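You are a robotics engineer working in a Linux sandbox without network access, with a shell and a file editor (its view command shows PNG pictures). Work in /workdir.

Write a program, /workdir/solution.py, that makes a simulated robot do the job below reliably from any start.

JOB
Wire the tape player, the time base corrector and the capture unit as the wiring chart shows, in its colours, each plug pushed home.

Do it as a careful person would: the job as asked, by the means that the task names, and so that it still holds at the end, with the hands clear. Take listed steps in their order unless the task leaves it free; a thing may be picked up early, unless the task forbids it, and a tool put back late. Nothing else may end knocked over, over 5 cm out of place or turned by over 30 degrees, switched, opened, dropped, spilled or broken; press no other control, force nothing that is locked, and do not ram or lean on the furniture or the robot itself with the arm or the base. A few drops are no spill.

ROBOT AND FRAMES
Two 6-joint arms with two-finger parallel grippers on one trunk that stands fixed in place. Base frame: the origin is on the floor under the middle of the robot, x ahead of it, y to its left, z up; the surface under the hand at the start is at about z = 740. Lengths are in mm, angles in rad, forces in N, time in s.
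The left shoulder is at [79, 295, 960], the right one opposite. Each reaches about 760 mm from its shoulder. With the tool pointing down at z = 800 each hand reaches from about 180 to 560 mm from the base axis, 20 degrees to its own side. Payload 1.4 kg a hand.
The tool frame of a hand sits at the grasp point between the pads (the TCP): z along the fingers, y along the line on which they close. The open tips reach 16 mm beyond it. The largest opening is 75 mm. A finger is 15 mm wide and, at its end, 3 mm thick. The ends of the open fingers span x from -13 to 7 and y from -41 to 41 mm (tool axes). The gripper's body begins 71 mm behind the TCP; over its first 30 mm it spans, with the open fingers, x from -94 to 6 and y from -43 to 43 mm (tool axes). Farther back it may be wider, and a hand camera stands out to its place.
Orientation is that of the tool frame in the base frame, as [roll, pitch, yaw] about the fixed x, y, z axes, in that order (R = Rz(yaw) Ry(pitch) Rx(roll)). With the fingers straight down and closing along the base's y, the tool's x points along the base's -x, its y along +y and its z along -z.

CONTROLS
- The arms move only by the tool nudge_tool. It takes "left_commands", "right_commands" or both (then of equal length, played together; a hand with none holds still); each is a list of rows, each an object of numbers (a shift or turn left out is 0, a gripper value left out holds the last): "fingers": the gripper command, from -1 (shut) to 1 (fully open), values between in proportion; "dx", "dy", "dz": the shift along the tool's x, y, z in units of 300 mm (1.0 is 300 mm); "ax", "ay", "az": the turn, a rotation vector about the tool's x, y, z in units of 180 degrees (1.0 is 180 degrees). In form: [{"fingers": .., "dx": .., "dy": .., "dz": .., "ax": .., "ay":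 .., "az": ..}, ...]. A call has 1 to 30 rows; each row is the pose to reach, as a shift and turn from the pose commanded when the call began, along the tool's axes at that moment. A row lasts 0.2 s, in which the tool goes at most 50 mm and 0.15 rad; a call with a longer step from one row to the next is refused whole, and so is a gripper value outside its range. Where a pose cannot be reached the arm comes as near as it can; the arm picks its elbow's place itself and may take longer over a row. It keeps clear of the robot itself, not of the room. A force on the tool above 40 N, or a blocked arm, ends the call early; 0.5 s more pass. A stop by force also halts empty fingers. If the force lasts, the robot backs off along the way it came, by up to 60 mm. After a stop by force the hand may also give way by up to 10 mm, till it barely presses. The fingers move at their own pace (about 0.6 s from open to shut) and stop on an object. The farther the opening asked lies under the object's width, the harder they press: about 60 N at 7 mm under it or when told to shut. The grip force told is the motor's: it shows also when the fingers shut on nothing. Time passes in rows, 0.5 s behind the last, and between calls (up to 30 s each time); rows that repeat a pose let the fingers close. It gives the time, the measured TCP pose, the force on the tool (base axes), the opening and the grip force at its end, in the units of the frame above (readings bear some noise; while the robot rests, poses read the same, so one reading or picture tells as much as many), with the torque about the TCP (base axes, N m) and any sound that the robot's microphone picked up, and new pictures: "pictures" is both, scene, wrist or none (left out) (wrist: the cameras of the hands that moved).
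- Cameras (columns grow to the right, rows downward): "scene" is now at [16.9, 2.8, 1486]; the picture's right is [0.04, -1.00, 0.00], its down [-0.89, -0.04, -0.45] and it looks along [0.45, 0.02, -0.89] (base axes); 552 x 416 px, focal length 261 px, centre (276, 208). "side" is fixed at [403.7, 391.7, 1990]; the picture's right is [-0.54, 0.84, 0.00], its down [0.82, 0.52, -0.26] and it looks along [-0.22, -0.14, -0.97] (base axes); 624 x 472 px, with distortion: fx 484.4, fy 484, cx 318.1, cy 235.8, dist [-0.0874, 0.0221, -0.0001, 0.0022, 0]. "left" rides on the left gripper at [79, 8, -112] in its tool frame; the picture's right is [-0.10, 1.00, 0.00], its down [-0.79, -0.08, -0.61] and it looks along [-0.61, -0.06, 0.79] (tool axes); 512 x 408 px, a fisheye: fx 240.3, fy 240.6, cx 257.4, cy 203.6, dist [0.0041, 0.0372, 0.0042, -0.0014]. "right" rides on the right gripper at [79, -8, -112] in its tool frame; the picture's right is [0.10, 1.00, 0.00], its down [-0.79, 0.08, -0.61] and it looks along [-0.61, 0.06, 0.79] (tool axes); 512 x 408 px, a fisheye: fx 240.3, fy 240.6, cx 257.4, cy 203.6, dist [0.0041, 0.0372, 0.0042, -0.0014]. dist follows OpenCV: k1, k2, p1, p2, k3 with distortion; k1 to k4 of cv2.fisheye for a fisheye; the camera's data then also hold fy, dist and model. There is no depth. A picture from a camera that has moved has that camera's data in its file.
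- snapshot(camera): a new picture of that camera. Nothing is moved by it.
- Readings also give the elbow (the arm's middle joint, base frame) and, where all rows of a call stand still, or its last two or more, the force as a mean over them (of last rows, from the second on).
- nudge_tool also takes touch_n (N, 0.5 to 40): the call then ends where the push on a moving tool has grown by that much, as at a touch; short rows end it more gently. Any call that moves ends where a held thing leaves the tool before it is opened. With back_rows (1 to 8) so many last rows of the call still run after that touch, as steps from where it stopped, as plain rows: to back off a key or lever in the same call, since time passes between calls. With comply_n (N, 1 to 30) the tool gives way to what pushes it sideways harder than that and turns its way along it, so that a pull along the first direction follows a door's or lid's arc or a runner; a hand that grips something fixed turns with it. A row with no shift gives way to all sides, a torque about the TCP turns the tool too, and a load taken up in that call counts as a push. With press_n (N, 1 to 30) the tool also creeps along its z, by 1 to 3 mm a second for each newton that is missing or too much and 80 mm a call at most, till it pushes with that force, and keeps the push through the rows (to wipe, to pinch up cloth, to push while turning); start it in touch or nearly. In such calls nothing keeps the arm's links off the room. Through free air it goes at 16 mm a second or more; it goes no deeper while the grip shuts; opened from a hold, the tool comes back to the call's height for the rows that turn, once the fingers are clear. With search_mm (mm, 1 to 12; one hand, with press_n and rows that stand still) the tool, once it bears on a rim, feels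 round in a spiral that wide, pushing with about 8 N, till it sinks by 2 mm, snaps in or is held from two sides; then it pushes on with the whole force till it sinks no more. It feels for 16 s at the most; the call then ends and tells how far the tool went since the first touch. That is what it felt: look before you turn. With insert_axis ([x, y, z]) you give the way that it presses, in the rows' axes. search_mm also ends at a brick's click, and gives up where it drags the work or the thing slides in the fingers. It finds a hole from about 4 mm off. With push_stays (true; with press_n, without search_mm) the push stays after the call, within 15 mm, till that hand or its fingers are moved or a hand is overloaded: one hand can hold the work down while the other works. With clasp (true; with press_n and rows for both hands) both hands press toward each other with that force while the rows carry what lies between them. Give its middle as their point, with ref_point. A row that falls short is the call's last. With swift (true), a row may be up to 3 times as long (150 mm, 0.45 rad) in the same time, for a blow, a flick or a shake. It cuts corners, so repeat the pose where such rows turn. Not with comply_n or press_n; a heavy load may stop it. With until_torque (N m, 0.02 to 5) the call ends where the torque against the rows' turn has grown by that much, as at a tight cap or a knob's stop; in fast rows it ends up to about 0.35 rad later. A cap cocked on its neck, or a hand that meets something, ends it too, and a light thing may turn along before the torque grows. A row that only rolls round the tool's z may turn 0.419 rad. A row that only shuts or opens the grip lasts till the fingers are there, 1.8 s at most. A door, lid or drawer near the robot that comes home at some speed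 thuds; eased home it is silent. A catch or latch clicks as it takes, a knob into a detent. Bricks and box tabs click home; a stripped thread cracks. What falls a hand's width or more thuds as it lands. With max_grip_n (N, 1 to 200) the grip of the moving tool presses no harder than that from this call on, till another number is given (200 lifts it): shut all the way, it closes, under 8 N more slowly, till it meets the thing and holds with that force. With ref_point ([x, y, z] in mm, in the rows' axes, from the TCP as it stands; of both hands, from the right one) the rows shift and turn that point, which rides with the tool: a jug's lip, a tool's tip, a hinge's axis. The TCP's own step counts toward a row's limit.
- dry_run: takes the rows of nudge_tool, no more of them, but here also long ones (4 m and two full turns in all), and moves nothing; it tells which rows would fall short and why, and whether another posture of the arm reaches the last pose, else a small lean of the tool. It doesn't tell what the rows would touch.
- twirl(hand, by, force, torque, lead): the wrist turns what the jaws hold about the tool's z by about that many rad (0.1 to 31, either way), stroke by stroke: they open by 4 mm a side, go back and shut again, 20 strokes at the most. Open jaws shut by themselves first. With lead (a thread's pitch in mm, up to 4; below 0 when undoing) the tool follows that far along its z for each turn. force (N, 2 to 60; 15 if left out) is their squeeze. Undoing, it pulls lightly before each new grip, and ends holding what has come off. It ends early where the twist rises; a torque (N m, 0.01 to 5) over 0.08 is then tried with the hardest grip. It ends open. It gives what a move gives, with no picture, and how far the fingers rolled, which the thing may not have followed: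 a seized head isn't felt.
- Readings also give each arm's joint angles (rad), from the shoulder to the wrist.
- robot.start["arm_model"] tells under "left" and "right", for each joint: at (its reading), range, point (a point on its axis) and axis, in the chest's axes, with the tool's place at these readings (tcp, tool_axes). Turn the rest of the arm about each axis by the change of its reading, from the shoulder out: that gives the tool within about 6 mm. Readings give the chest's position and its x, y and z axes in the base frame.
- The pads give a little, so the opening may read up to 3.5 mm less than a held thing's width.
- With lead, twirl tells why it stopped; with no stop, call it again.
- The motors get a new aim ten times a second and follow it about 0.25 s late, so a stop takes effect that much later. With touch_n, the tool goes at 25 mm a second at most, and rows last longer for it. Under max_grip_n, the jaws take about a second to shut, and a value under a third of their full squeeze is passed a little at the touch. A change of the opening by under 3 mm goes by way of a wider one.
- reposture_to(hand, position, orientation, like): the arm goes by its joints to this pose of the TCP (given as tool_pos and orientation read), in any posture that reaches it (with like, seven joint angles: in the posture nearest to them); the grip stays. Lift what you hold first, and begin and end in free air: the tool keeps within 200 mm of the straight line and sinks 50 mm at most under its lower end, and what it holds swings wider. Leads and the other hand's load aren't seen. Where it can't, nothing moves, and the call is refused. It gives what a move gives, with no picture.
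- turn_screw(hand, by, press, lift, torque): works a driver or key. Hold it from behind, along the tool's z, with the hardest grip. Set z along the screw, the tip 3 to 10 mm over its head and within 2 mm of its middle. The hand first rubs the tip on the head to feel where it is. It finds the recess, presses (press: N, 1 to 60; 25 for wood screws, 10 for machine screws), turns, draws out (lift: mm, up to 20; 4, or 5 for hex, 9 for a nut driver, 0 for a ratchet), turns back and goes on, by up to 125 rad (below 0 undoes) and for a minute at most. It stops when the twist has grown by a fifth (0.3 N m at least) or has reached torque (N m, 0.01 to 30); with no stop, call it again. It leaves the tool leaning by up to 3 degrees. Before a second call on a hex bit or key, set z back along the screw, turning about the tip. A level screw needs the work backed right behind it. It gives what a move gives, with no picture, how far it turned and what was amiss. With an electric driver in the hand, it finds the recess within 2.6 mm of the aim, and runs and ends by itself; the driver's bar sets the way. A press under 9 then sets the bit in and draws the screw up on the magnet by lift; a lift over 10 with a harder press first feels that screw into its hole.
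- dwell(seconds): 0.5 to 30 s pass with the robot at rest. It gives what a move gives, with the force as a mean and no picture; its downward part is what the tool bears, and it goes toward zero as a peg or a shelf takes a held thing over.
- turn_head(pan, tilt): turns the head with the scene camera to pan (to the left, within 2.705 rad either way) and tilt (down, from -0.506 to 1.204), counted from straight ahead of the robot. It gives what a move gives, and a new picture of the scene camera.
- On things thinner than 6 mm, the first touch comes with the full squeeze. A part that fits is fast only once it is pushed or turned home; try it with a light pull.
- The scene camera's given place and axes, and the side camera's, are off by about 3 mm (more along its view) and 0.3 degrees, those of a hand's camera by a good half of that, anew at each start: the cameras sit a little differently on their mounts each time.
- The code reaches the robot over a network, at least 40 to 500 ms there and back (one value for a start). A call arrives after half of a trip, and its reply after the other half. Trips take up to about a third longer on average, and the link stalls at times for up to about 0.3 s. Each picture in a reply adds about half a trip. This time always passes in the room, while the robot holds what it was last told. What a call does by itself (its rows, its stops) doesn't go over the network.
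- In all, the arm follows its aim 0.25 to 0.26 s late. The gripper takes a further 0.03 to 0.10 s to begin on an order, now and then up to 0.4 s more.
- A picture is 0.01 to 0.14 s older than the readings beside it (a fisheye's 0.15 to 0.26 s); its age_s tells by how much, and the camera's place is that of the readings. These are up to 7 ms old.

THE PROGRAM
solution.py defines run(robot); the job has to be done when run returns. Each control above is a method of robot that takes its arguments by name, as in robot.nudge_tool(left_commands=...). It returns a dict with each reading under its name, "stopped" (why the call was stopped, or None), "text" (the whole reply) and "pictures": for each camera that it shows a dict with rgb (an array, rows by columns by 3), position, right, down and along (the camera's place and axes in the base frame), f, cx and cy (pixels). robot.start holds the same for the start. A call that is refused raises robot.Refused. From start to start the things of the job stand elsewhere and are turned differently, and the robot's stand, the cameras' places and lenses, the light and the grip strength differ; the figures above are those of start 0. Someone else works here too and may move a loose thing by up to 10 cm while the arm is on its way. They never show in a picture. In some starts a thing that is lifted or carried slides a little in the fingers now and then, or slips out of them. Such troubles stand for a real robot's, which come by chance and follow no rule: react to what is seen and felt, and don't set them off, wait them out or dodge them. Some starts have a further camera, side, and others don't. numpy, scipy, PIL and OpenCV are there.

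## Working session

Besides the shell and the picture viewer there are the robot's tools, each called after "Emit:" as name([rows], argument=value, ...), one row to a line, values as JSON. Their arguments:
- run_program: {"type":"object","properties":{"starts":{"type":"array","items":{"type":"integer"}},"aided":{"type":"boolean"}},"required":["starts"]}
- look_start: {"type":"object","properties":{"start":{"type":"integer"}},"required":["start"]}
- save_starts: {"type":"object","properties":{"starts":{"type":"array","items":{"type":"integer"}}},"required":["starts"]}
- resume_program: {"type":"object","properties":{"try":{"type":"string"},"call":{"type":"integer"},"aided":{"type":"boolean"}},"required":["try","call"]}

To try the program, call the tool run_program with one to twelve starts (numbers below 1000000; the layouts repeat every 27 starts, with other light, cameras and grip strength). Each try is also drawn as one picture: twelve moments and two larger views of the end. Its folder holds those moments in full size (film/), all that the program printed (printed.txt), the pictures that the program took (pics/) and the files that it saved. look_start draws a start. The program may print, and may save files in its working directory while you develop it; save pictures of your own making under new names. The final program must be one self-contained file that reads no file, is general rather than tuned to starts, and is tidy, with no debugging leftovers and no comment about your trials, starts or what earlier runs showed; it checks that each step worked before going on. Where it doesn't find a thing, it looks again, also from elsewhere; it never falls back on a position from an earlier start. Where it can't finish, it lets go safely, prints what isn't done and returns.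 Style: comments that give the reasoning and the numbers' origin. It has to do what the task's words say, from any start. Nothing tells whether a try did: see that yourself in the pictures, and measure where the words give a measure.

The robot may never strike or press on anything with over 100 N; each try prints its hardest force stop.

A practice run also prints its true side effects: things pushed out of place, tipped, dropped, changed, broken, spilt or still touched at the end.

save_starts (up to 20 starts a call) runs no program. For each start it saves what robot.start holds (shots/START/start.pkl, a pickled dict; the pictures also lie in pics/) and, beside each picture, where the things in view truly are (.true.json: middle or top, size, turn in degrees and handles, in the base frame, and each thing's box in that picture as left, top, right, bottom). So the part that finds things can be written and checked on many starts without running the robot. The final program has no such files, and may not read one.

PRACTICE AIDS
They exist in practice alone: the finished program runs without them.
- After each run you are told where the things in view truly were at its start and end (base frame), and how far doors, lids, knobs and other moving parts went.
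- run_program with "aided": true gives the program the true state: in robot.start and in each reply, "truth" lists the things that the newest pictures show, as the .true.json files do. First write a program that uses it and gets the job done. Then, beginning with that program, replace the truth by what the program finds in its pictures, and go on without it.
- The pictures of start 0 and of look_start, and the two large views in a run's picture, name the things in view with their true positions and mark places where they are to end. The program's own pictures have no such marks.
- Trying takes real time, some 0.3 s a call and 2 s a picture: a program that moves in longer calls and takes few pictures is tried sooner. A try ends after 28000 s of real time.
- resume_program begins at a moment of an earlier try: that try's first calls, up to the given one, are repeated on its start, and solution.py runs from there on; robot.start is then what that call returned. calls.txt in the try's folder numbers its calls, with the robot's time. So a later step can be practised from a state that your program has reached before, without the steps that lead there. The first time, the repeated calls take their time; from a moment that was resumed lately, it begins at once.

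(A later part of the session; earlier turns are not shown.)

Emit:
run_program(starts=[109,113,115,120,121,123,124,127,128,129,132,133])

```text
start 109: the program ran to its end; ended at 1110 s after 529 calls; force stops 0; side effects: none; picture: runs/030_start109/film.png
truly, at the start (base frame, mm): white lead middle [395.0, 85.0, 743.0]; white plug middle [323.0, 261.0, 747.0], turned -166.0 degrees; white plug middle [363.0, 278.0, 747.0], turned -164.0 degrees; red lead middle [452.0, -186.0, 745.0]; red plug middle [454.0, -374.0, 747.0], turned -175.0 degrees; red plug middle [492.0, -378.0, 747.0], turned -176.0 degrees; yellow lead middle [508.0, 123.0, 743.0]; yellow plug middle [482.0, 233.0, 747.0], turned -175.0 degrees; yellow plug middle [522.0, 247.0, 747.0], turned 37.0 degrees; yellow lead middle [422.0, -248.0, 743.0]; yellow plug middle [332.0, -335.0, 747.0], turned 142.0 degrees; yellow plug middle [370.0, -359.0, 747.0], turned 150.0 degrees
truly, at the end (base frame, mm): white lead middle [409.0, 16.0, 758.0]; white plug middle [531.0, 270.0, 776.0], turned -91.0 degrees; white plug middle [531.0, -220.0, 776.0], turned 95.0 degrees; red lead middle [399.0, -25.0, 753.0]; red plug middle [531.0, 220.0, 776.0], turned 90.0 degrees; red plug middle [531.0, -271.0, 776.0], turned -85.0 degrees; yellow lead middle [409.0, 9.0, 758.0]; yellow plug middle [521.0, -61.0, 776.0], turned -92.0 degrees; yellow plug middle [521.0, 108.0, 776.0], turned -91.0 degrees; yellow lead middle [422.0, -89.0, 761.0]; yellow plug middle [521.0, 11.0, 776.0], turned 98.0 degrees; yellow plug middle [521.0, -157.0, 776.0], turned 84.0 degrees; wiring chart middle [434.0, 634.0, 873.0], turned -78.0 degrees
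All four leads are plugged home.

start 113: the program ran to its end; ended at 2260 s after 856 calls; force stops 0; side effects: dub lead yellow a is still touched; dub lead yellow b is still touched; dub lead yellow is still touched; picture: runs/030_start113/film.png
truly, at the start (base frame, mm): white lead middle [307.0, 59.0, 744.0]; white plug middle [277.0, 251.0, 747.0], turned -15.0 degrees; white plug middle [318.0, 250.0, 748.0], turned -24.0 degrees; red lead middle [502.0, -169.0, 778.0]; red plug middle [404.0, -282.0, 747.0], turned 68.0 degrees; red plug middle [439.0, -307.0, 747.0], turned -35.0 degrees; yellow lead middle [318.0, 225.0, 743.0]; yellow plug middle [360.0, 340.0, 747.0], turned -22.0 degrees; yellow plug middle [397.0, 319.0, 747.0], turned 146.0 degrees; yellow lead middle [314.0, -81.0, 743.0]; yellow plug middle [227.0, -169.0, 747.0], turned 144.0 degrees; yellow plug middle [262.0, -192.0, 747.0], turned -27.0 degrees
truly, at the end (base frame, mm): white lead middle [296.0, 76.0, 753.0]; white plug middle [431.0, -170.0, 776.0], turned 89.0 degrees; white plug middle [431.0, 320.0, 776.0], turned 94.0 degrees; red lead middle [317.0, 4.0, 756.0]; red plug middle [431.0, 270.0, 776.0], turned 89.0 degrees; red plug middle [431.0, -221.0, 776.0], turned 90.0 degrees; yellow lead middle [308.0, 74.0, 753.0]; yellow plug middle [421.0, 158.0, 776.0], turned 86.0 degrees; yellow plug middle [421.0, -11.0, 776.0], turned 87.0 degrees; yellow lead middle [-29.0, -184.0, 861.0]; yellow plug middle [-37.0, -52.0, 863.0], turned -29.0 degrees; yellow plug middle [106.0, -139.0, 866.0], turned -24.0 degrees; wiring chart middle [324.0, 675.0, 873.0], turned -78.0 degrees
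Not done: no plug is home in corrector VIDEO OUT, capture VIDEO IN.

start 115: the program ran to its end; ended at 1066 s after 469 calls; force stops 0; side effects: none; picture: runs/030_start115/film.png
truly, at the start (base frame, mm): white lead middle [354.0, -47.0, 742.0]; white plug middle [269.0, 127.0, 747.0], turned -167.0 degrees; white plug middle [309.0, 141.0, 747.0], turned -165.0 degrees; red lead middle [312.0, -159.0, 743.0]; red plug middle [390.0, -336.0, 747.0], turned -155.0 degrees; red plug middle [428.0, -314.0, 747.0], turned -13.0 degrees; yellow lead middle [447.0, 74.0, 743.0]; yellow plug middle [376.0, 174.0, 747.0], turned 43.0 degrees; yellow plug middle [414.0, 192.0, 747.0], turned -163.0 degrees; yellow lead middle [348.0, -298.0, 743.0]; yellow plug middle [278.0, -398.0, 747.0], turned -15.0 degrees; yellow plug middle [317.0, -419.0, 747.0], turned -23.0 degrees
truly, at the end (base frame, mm): white lead middle [346.0, -85.0, 755.0]; white plug middle [481.0, 170.0, 776.0], turned 89.0 degrees; white plug middle [481.0, -320.0, 776.0], turned -92.0 degrees; red lead middle [351.0, -121.0, 754.0]; red plug middle [481.0, -371.0, 776.0], turned -91.0 degrees; red plug middle [481.0, 120.0, 776.0], turned -90.0 degrees; yellow lead middle [358.0, -75.0, 755.0]; yellow plug middle [471.0, 8.0, 776.0], turned -84.0 degrees; yellow plug middle [471.0, -161.0, 776.0], turned 93.0 degrees; yellow lead middle [360.0, -181.0, 766.0]; yellow plug middle [471.0, -89.0, 776.0], turned 91.0 degrees; yellow plug middle [471.0, -257.0, 776.0], turned 90.0 degrees; wiring chart middle [381.0, 533.0, 873.0], turned -78.0 degrees
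All four leads are plugged home.

start 120: the program ran to its end; ended at 1126 s after 508 calls; force stops 0; side effects: none; picture: runs/030_start120/film.png
truly, at the start (base frame, mm): white lead middle [253.0, 192.0, 744.0]; white plug middle [272.0, 386.0, 747.0], turned -11.0 degrees; white plug middle [312.0, 374.0, 747.0], turned -10.0 degrees; red lead middle [287.0, 11.0, 744.0]; red plug middle [377.0, -157.0, 747.0], turned 27.0 degrees; red plug middle [413.0, -135.0, 747.0], turned 33.0 degrees; yellow lead middle [370.0, 132.0, 744.0]; yellow plug middle [395.0, 250.0, 747.0], turned 156.0 degrees; yellow plug middle [437.0, 238.0, 747.0], turned 157.0 degrees; yellow lead middle [312.0, -26.0, 745.0]; yellow plug middle [264.0, -138.0, 747.0], turned 166.0 degrees; yellow plug middle [293.0, -146.0, 747.0], turned 169.0 degrees
truly, at the end (base frame, mm): white lead middle [344.0, 64.0, 752.0]; white plug middle [481.0, 320.0, 776.0], turned 91.0 degrees; white plug middle [481.0, -170.0, 776.0], turned -90.0 degrees; red lead middle [350.0, 33.0, 752.0]; red plug middle [481.0, -221.0, 776.0], turned 89.0 degrees; red plug middle [481.0, 270.0, 776.0], turned -89.0 degrees; yellow lead middle [362.0, 80.0, 766.0]; yellow plug middle [471.0, -11.0, 776.0], turned 88.0 degrees; yellow plug middle [471.0, 158.0, 776.0], turned 90.0 degrees; yellow lead middle [359.0, -28.0, 768.0]; yellow plug middle [471.0, -107.0, 776.0], turned -90.0 degrees; yellow plug middle [471.0, 61.0, 776.0], turned -87.0 degrees; wiring chart middle [382.0, 697.0, 873.0], turned -78.0 degrees
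All four leads are plugged home.

start 121: the program ran to its end; ended at 1129 s after 479 calls; force stops 0; side effects: none; picture: runs/030_start121/film.png
truly, at the start (base frame, mm): white lead middle [292.0, 138.0, 742.0]; white plug middle [258.0, 328.0, 747.0], turned 176.0 degrees; white plug middle [300.0, 331.0, 747.0], turned 180.0 degrees; red lead middle [392.0, -18.0, 746.0]; red plug middle [419.0, -204.0, 747.0], turned 9.0 degrees; red plug middle [471.0, -195.0, 747.0], turned 19.0 degrees; yellow lead middle [444.0, 246.0, 743.0]; yellow plug middle [374.0, 347.0, 747.0], turned 42.0 degrees; yellow plug middle [413.0, 364.0, 747.0], turned -164.0 degrees; yellow lead middle [372.0, -100.0, 744.0]; yellow plug middle [291.0, -199.0, 747.0], turned 151.0 degrees; yellow plug middle [333.0, -213.0, 747.0], turned 147.0 degrees
truly, at the end (base frame, mm): white lead middle [343.0, 63.0, 752.0]; white plug middle [481.0, 320.0, 776.0], turned 93.0 degrees; white plug middle [481.0, -170.0, 776.0], turned -90.0 degrees; red lead middle [372.0, 21.0, 762.0]; red plug middle [481.0, 270.0, 776.0], turned 90.0 degrees; red plug middle [481.0, -221.0, 776.0], turned 90.0 degrees; yellow lead middle [357.0, 74.0, 756.0]; yellow plug middle [471.0, 158.0, 776.0], turned -89.0 degrees; yellow plug middle [471.0, -11.0, 776.0], turned 88.0 degrees; yellow lead middle [362.0, -31.0, 766.0]; yellow plug middle [471.0, 61.0, 776.0], turned 95.0 degrees; yellow plug middle [471.0, -107.0, 776.0], turned 90.0 degrees; wiring chart middle [384.0, 684.0, 873.0], turned -78.0 degrees
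All four leads are plugged home.

start 123: the program ran to its end; ended at 950 s after 462 calls; force stops 0; side effects: none; picture: runs/030_start123/film.png
truly, at the start (base frame, mm): white lead middle [259.0, 124.0, 742.0]; white plug middle [275.0, 327.0, 747.0], turned -9.0 degrees; white plug middle [310.0, 293.0, 747.0], turned 6.0 degrees; red lead middle [429.0, -135.0, 742.0]; red plug middle [411.0, -303.0, 747.0], turned -24.0 degrees; red plug middle [447.0, -324.0, 747.0], turned 134.0 degrees; yellow lead middle [315.0, 121.0, 744.0]; yellow plug middle [294.0, 240.0, 747.0], turned 175.0 degrees; yellow plug middle [336.0, 243.0, 747.0], turned 180.0 degrees; yellow lead middle [298.0, -231.0, 743.0]; yellow plug middle [305.0, -354.0, 747.0], turned 21.0 degrees; yellow plug middle [346.0, -344.0, 747.0], turned -174.0 degrees
truly, at the end (base frame, mm): white lead middle [343.0, 21.0, 755.0]; white plug middle [481.0, 270.0, 776.0], turned -86.0 degrees; white plug middle [481.0, -220.0, 776.0], turned 91.0 degrees; red lead middle [362.0, -34.0, 758.0]; red plug middle [481.0, 220.0, 776.0], turned 95.0 degrees; red plug middle [480.0, -271.0, 776.0], turned -94.0 degrees; yellow lead middle [361.0, 33.0, 762.0]; yellow plug middle [471.0, -61.0, 776.0], turned 88.0 degrees; yellow plug middle [471.0, 108.0, 776.0], turned 90.0 degrees; yellow lead middle [356.0, -73.0, 758.0]; yellow plug middle [471.0, -157.0, 776.0], turned -91.0 degrees; yellow plug middle [471.0, 11.0, 776.0], turned -92.0 degrees; wiring chart middle [384.0, 634.0, 873.0], turned -78.0 degrees
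All four leads are plugged home.

start 124: the program ran to its end; ended at 1146 s after 503 calls; force stops 0; side effects: none; picture: runs/030_start124/film.png
truly, at the start (base frame, mm): white lead middle [223.0, 232.0, 607.0]; white plug middle [285.0, 283.0, 764.0], turned 170.0 degrees; white plug middle [308.0, 205.0, 754.0], turned -144.0 degrees; red lead middle [347.0, -111.0, 744.0]; red plug middle [448.0, -275.0, 747.0], turned -144.0 degrees; red plug middle [481.0, -250.0, 747.0], turned -141.0 degrees; yellow lead middle [382.0, 149.0, 743.0]; yellow plug middle [400.0, 270.0, 747.0], turned 0.0 degrees; yellow plug middle [440.0, 257.0, 747.0], turned 153.0 degrees; yellow lead middle [363.0, -197.0, 743.0]; yellow plug middle [311.0, -309.0, 747.0], turned 142.0 degrees; yellow plug middle [351.0, -320.0, 747.0], turned 159.0 degrees
truly, at the end (base frame, mm): white lead middle [394.0, -40.0, 755.0]; white plug middle [531.0, 220.0, 776.0], turned 81.0 degrees; white plug middle [531.0, -270.0, 776.0], turned -91.0 degrees; red lead middle [410.0, -69.0, 760.0]; red plug middle [531.0, -321.0, 776.0], turned -85.0 degrees; red plug middle [531.0, 170.0, 776.0], turned 88.0 degrees; yellow lead middle [408.0, -27.0, 755.0]; yellow plug middle [521.0, 58.0, 776.0], turned -87.0 degrees; yellow plug middle [521.0, -111.0, 776.0], turned -90.0 degrees; yellow lead middle [407.0, -117.0, 759.0]; yellow plug middle [521.0, -39.0, 776.0], turned 88.0 degrees; yellow plug middle [520.0, -207.0, 776.0], turned 94.0 degrees; wiring chart middle [430.0, 587.0, 873.0], turned -79.0 degrees
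All four leads are plugged home.

start 127: the program ran to its end; ended at 945 s after 449 calls; force stops 0; side effects: none; picture: runs/030_start127/film.png
truly, at the start (base frame, mm): white lead middle [359.0, -17.0, 744.0]; white plug middle [324.0, 175.0, 747.0], turned -172.0 degrees; white plug middle [364.0, 172.0, 747.0], turned -175.0 degrees; red lead middle [333.0, -73.0, 744.0]; red plug middle [393.0, -255.0, 747.0], turned 14.0 degrees; red plug middle [447.0, -233.0, 747.0], turned 27.0 degrees; yellow lead middle [419.0, 133.0, 743.0]; yellow plug middle [434.0, 255.0, 747.0], turned -8.0 degrees; yellow plug middle [474.0, 243.0, 747.0], turned 12.0 degrees; yellow lead middle [306.0, -133.0, 743.0]; yellow plug middle [318.0, -258.0, 747.0], turned 121.0 degrees; yellow plug middle [356.0, -243.0, 747.0], turned -172.0 degrees
truly, at the end (base frame, mm): white lead middle [395.0, -38.0, 754.0]; white plug middle [531.0, 220.0, 776.0], turned -88.0 degrees; white plug middle [531.0, -270.0, 776.0], turned -91.0 degrees; red lead middle [407.0, -75.0, 757.0]; red plug middle [531.0, -321.0, 776.0], turned 89.0 degrees; red plug middle [531.0, 170.0, 776.0], turned 90.0 degrees; yellow lead middle [408.0, -27.0, 755.0]; yellow plug middle [521.0, 58.0, 776.0], turned -93.0 degrees; yellow plug middle [521.0, -111.0, 776.0], turned -89.0 degrees; yellow lead middle [409.0, -127.0, 767.0]; yellow plug middle [521.0, -39.0, 776.0], turned 92.0 degrees; yellow plug middle [521.0, -207.0, 776.0], turned 89.0 degrees; wiring chart middle [426.0, 615.0, 873.0], turned -78.0 degrees
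All four leads are plugged home.

start 128: the program ran to its end; ended at 1170 s after 502 calls; force stops 0; side effects: none; picture: runs/030_start128/film.png
truly, at the start (base frame, mm): white lead middle [278.0, 124.0, 742.0]; white plug middle [256.0, 315.0, 747.0], turned 174.0 degrees; white plug middle [298.0, 316.0, 747.0], turned 176.0 degrees; red lead middle [425.0, -129.0, 742.0]; red plug middle [422.0, -303.0, 747.0], turned -15.0 degrees; red plug middle [461.0, -318.0, 747.0], turned 146.0 degrees; yellow lead middle [397.0, 243.0, 743.0]; yellow plug middle [361.0, 360.0, 747.0], turned 25.0 degrees; yellow plug middle [403.0, 366.0, 747.0], turned 179.0 degrees; yellow lead middle [235.0, -109.0, 742.0]; yellow plug middle [260.0, -230.0, 747.0], turned -159.0 degrees; yellow plug middle [299.0, -215.0, 747.0], turned -159.0 degrees
truly, at the end (base frame, mm): white lead middle [344.0, 64.0, 752.0]; white plug middle [481.0, 320.0, 776.0], turned -85.0 degrees; white plug middle [481.0, -170.0, 776.0], turned -89.0 degrees; red lead middle [357.0, 25.0, 755.0]; red plug middle [481.0, -221.0, 776.0], turned 94.0 degrees; red plug middle [481.0, 270.0, 776.0], turned -91.0 degrees; yellow lead middle [357.0, 72.0, 756.0]; yellow plug middle [471.0, 158.0, 776.0], turned -86.0 degrees; yellow plug middle [471.0, -11.0, 776.0], turned 94.0 degrees; yellow lead middle [401.0, -43.0, 758.0]; yellow plug middle [471.0, 61.0, 776.0], turned -99.0 degrees; yellow plug middle [471.0, -107.0, 776.0], turned 90.0 degrees; wiring chart middle [383.0, 684.0, 873.0], turned -78.0 degrees
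All four leads are plugged home.

start 129: the program ran to its end; ended at 889 s after 407 calls; force stops 0; side effects: none; picture: runs/030_start129/film.png
truly, at the start (base frame, mm): white lead middle [369.0, 49.0, 742.0]; white plug middle [310.0, 233.0, 747.0], turned -175.0 degrees; white plug middle [351.0, 241.0, 747.0], turned -173.0 degrees; red lead middle [320.0, -303.0, 742.0]; red plug middle [420.0, -461.0, 747.0], turned -142.0 degrees; red plug middle [460.0, -444.0, 747.0], turned -142.0 degrees; yellow lead middle [444.0, 79.0, 743.0]; yellow plug middle [446.0, 202.0, 747.0], turned 14.0 degrees; yellow plug middle [487.0, 194.0, 747.0], turned 159.0 degrees; yellow lead middle [278.0, -330.0, 740.0]; yellow plug middle [309.0, -453.0, 747.0], turned -162.0 degrees; yellow plug middle [325.0, -436.0, 747.0], turned -167.0 degrees
truly, at the end (base frame, mm): white lead middle [400.0, -77.0, 753.0]; white plug middle [531.0, 170.0, 776.0], turned -94.0 degrees; white plug middle [531.0, -320.0, 776.0], turned -90.0 degrees; red lead middle [399.0, -125.0, 753.0]; red plug middle [531.0, -371.0, 776.0], turned 90.0 degrees; red plug middle [531.0, 120.0, 776.0], turned -90.0 degrees; yellow lead middle [408.0, -77.0, 754.0]; yellow plug middle [521.0, 8.0, 776.0], turned -92.0 degrees; yellow plug middle [521.0, -161.0, 776.0], turned -89.0 degrees; yellow lead middle [434.0, -197.0, 761.0]; yellow plug middle [521.0, -89.0, 776.0], turned -90.0 degrees; yellow plug middle [521.0, -257.0, 776.0], turned 85.0 degrees; wiring chart middle [434.0, 534.0, 873.0], turned -78.0 degrees
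All four leads are plugged home.

start 132: the program ran to its end; ended at 964 s after 439 calls; force stops 0; side effects: none; picture: runs/030_start132/film.png
truly, at the start (base frame, mm): white lead middle [328.0, 166.0, 742.0]; white plug middle [305.0, 358.0, 747.0], turned 174.0 degrees; white plug middle [347.0, 358.0, 747.0], turned 176.0 degrees; red lead middle [431.0, -45.0, 742.0]; red plug middle [418.0, -239.0, 747.0], turned 4.0 degrees; red plug middle [459.0, -234.0, 747.0], turned 2.0 degrees; yellow lead middle [451.0, 51.0, 745.0]; yellow plug middle [442.0, 175.0, 747.0], turned -178.0 degrees; yellow plug middle [483.0, 168.0, 747.0], turned 173.0 degrees; yellow lead middle [403.0, -274.0, 743.0]; yellow plug middle [382.0, -379.0, 747.0], turned -23.0 degrees; yellow plug middle [419.0, -398.0, 747.0], turned 149.0 degrees
truly, at the end (base frame, mm): white lead middle [395.0, 16.0, 760.0]; white plug middle [531.0, 270.0, 776.0], turned -78.0 degrees; white plug middle [531.0, -220.0, 776.0], turned 90.0 degrees; red lead middle [404.0, -19.0, 760.0]; red plug middle [531.0, -271.0, 776.0], turned -89.0 degrees; red plug middle [531.0, 220.0, 776.0], turned 90.0 degrees; yellow lead middle [412.0, 33.0, 768.0]; yellow plug middle [521.0, -61.0, 776.0], turned 88.0 degrees; yellow plug middle [521.0, 108.0, 776.0], turned 90.0 degrees; yellow lead middle [409.0, -92.0, 760.0]; yellow plug middle [521.0, -157.0, 776.0], turned -93.0 degrees; yellow plug middle [521.0, 11.0, 776.0], turned 82.0 degrees; wiring chart middle [427.0, 643.0, 873.0], turned -78.0 degrees
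All four leads are plugged home.

start 133: the program ran to its end; ended at 1183 s after 578 calls; force stops 0; side effects: none; picture: runs/030_start133/film.png
truly, at the start (base frame, mm): white lead middle [216.0, 157.0, 742.0]; white plug middle [210.0, 350.0, 747.0], turned 169.0 degrees; white plug middle [252.0, 347.0, 747.0], turned 171.0 degrees; red lead middle [360.0, -207.0, 742.0]; red plug middle [424.0, -389.0, 747.0], turned 168.0 degrees; red plug middle [462.0, -371.0, 747.0], turned -158.0 degrees; yellow lead middle [283.0, 120.0, 743.0]; yellow plug middle [303.0, 241.0, 747.0], turned 5.0 degrees; yellow plug middle [342.0, 227.0, 747.0], turned 150.0 degrees; yellow lead middle [214.0, -110.0, 743.0]; yellow plug middle [212.0, -233.0, 747.0], turned 17.0 degrees; yellow plug middle [253.0, -227.0, 747.0], turned -178.0 degrees
truly, at the end (base frame, mm): white lead middle [293.0, 13.0, 753.0]; white plug middle [431.0, 270.0, 776.0], turned 104.0 degrees; white plug middle [431.0, -220.0, 776.0], turned -90.0 degrees; red lead middle [301.0, -25.0, 761.0]; red plug middle [431.0, -271.0, 776.0], turned 93.0 degrees; red plug middle [431.0, 220.0, 776.0], turned -89.0 degrees; yellow lead middle [307.0, 23.0, 756.0]; yellow plug middle [421.0, 108.0, 776.0], turned -91.0 degrees; yellow plug middle [421.0, -61.0, 776.0], turned 84.0 degrees; yellow lead middle [307.0, -65.0, 762.0]; yellow plug middle [421.0, 11.0, 776.0], turned 69.0 degrees; yellow plug middle [421.0, -157.0, 776.0], turned 90.0 degrees; wiring chart middle [334.0, 634.0, 873.0], turned -78.0 degrees
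All four leads are plugged home.
```

```bash
cd /workdir; cmp solution.py dev/final029.py && echo same; ls runs | tail -30; ls runs/030_start113; cat runs/030_start113/printed.txt | head -50; wc -l solution.py
```

```text
same
028_start69
028_start70
028_start73
028_start75
028_start77
028_start80
029_start103
029_start81
029_start83
029_start84
029_start87
029_start89
029_start90
029_start91
029_start92
029_start95
029_start98
029_start99
030_start109
030_start113
030_start115
030_start120
030_start121
030_start123
030_start124
030_start127
030_start128
030_start129
030_start132
030_start133
calls.txt
film
film.png
pics
printed.txt
solution.py
Not done: no plug is home in corrector VIDEO OUT, capture VIDEO IN.
1809 solution.py
```

```bash
cd /workdir; ls dev dev/parts; wc -l dev/parts/*
```

```text
dev:
a1.py
a10.py
a11.py
a2.py
a3.py
a4.py
a5.py
a6.py
a7.py
a8.py
a9.py
b.sh
ba0.pkl
ba0.py
ba1.pkl
ba1.py
ba2.pkl
ba2.py
base0.py
build.py
c1.py
cb.pkl
cb.py
cb2.py
d1.py
d2.pkl
d2.py
d3.py
devlog.py
em.py
em2.py
ex.py
ex2.py
final022.py
final029.py
fp.py
fs.py
g1.py
g2.py
h1.py
h2.py
ie.py
ins.pkl
ins.py
k1.py
k2.py
lag.py
lib0.py
mkres.py
nm.py
p1.py
p2.pkl
p2.py
parts
parts016
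parts017
parts019
parts020
parts021
parts022
parts028
parts029
pg.py
picks.pkl
picks016.pkl
r1.py
r2.py
r3.py
r4.py
rows.pkl
rows27.pkl
s.sh
sc.py
sheet.py
sl.py
sol.py
sq.sh
t.sh
t1.py
t2.py
t3.py
td.py
td2.py
u.py
v
vis0.py
vw.py
x1.py
x2.py
x3.py
x4.py
x5.py
x6.py
x7.py
x8.py
xbase.py
xfault.py
xgrab.py
xmodel.py
y1.py
y2.py
y3.py
ys.py
z1.py
z2.py

dev/parts:
10_arm.py
20_view.py
30_row.py
40_plug.py
45_room.py
50_rig.py
60_hands.py
70_job.py
  183 dev/parts/10_arm.py
   87 dev/parts/20_view.py
  235 dev/parts/30_row.py
  242 dev/parts/40_plug.py
  203 dev/parts/45_room.py
  174 dev/parts/50_rig.py
  383 dev/parts/60_hands.py
  338 dev/parts/70_job.py
 1845 total
```

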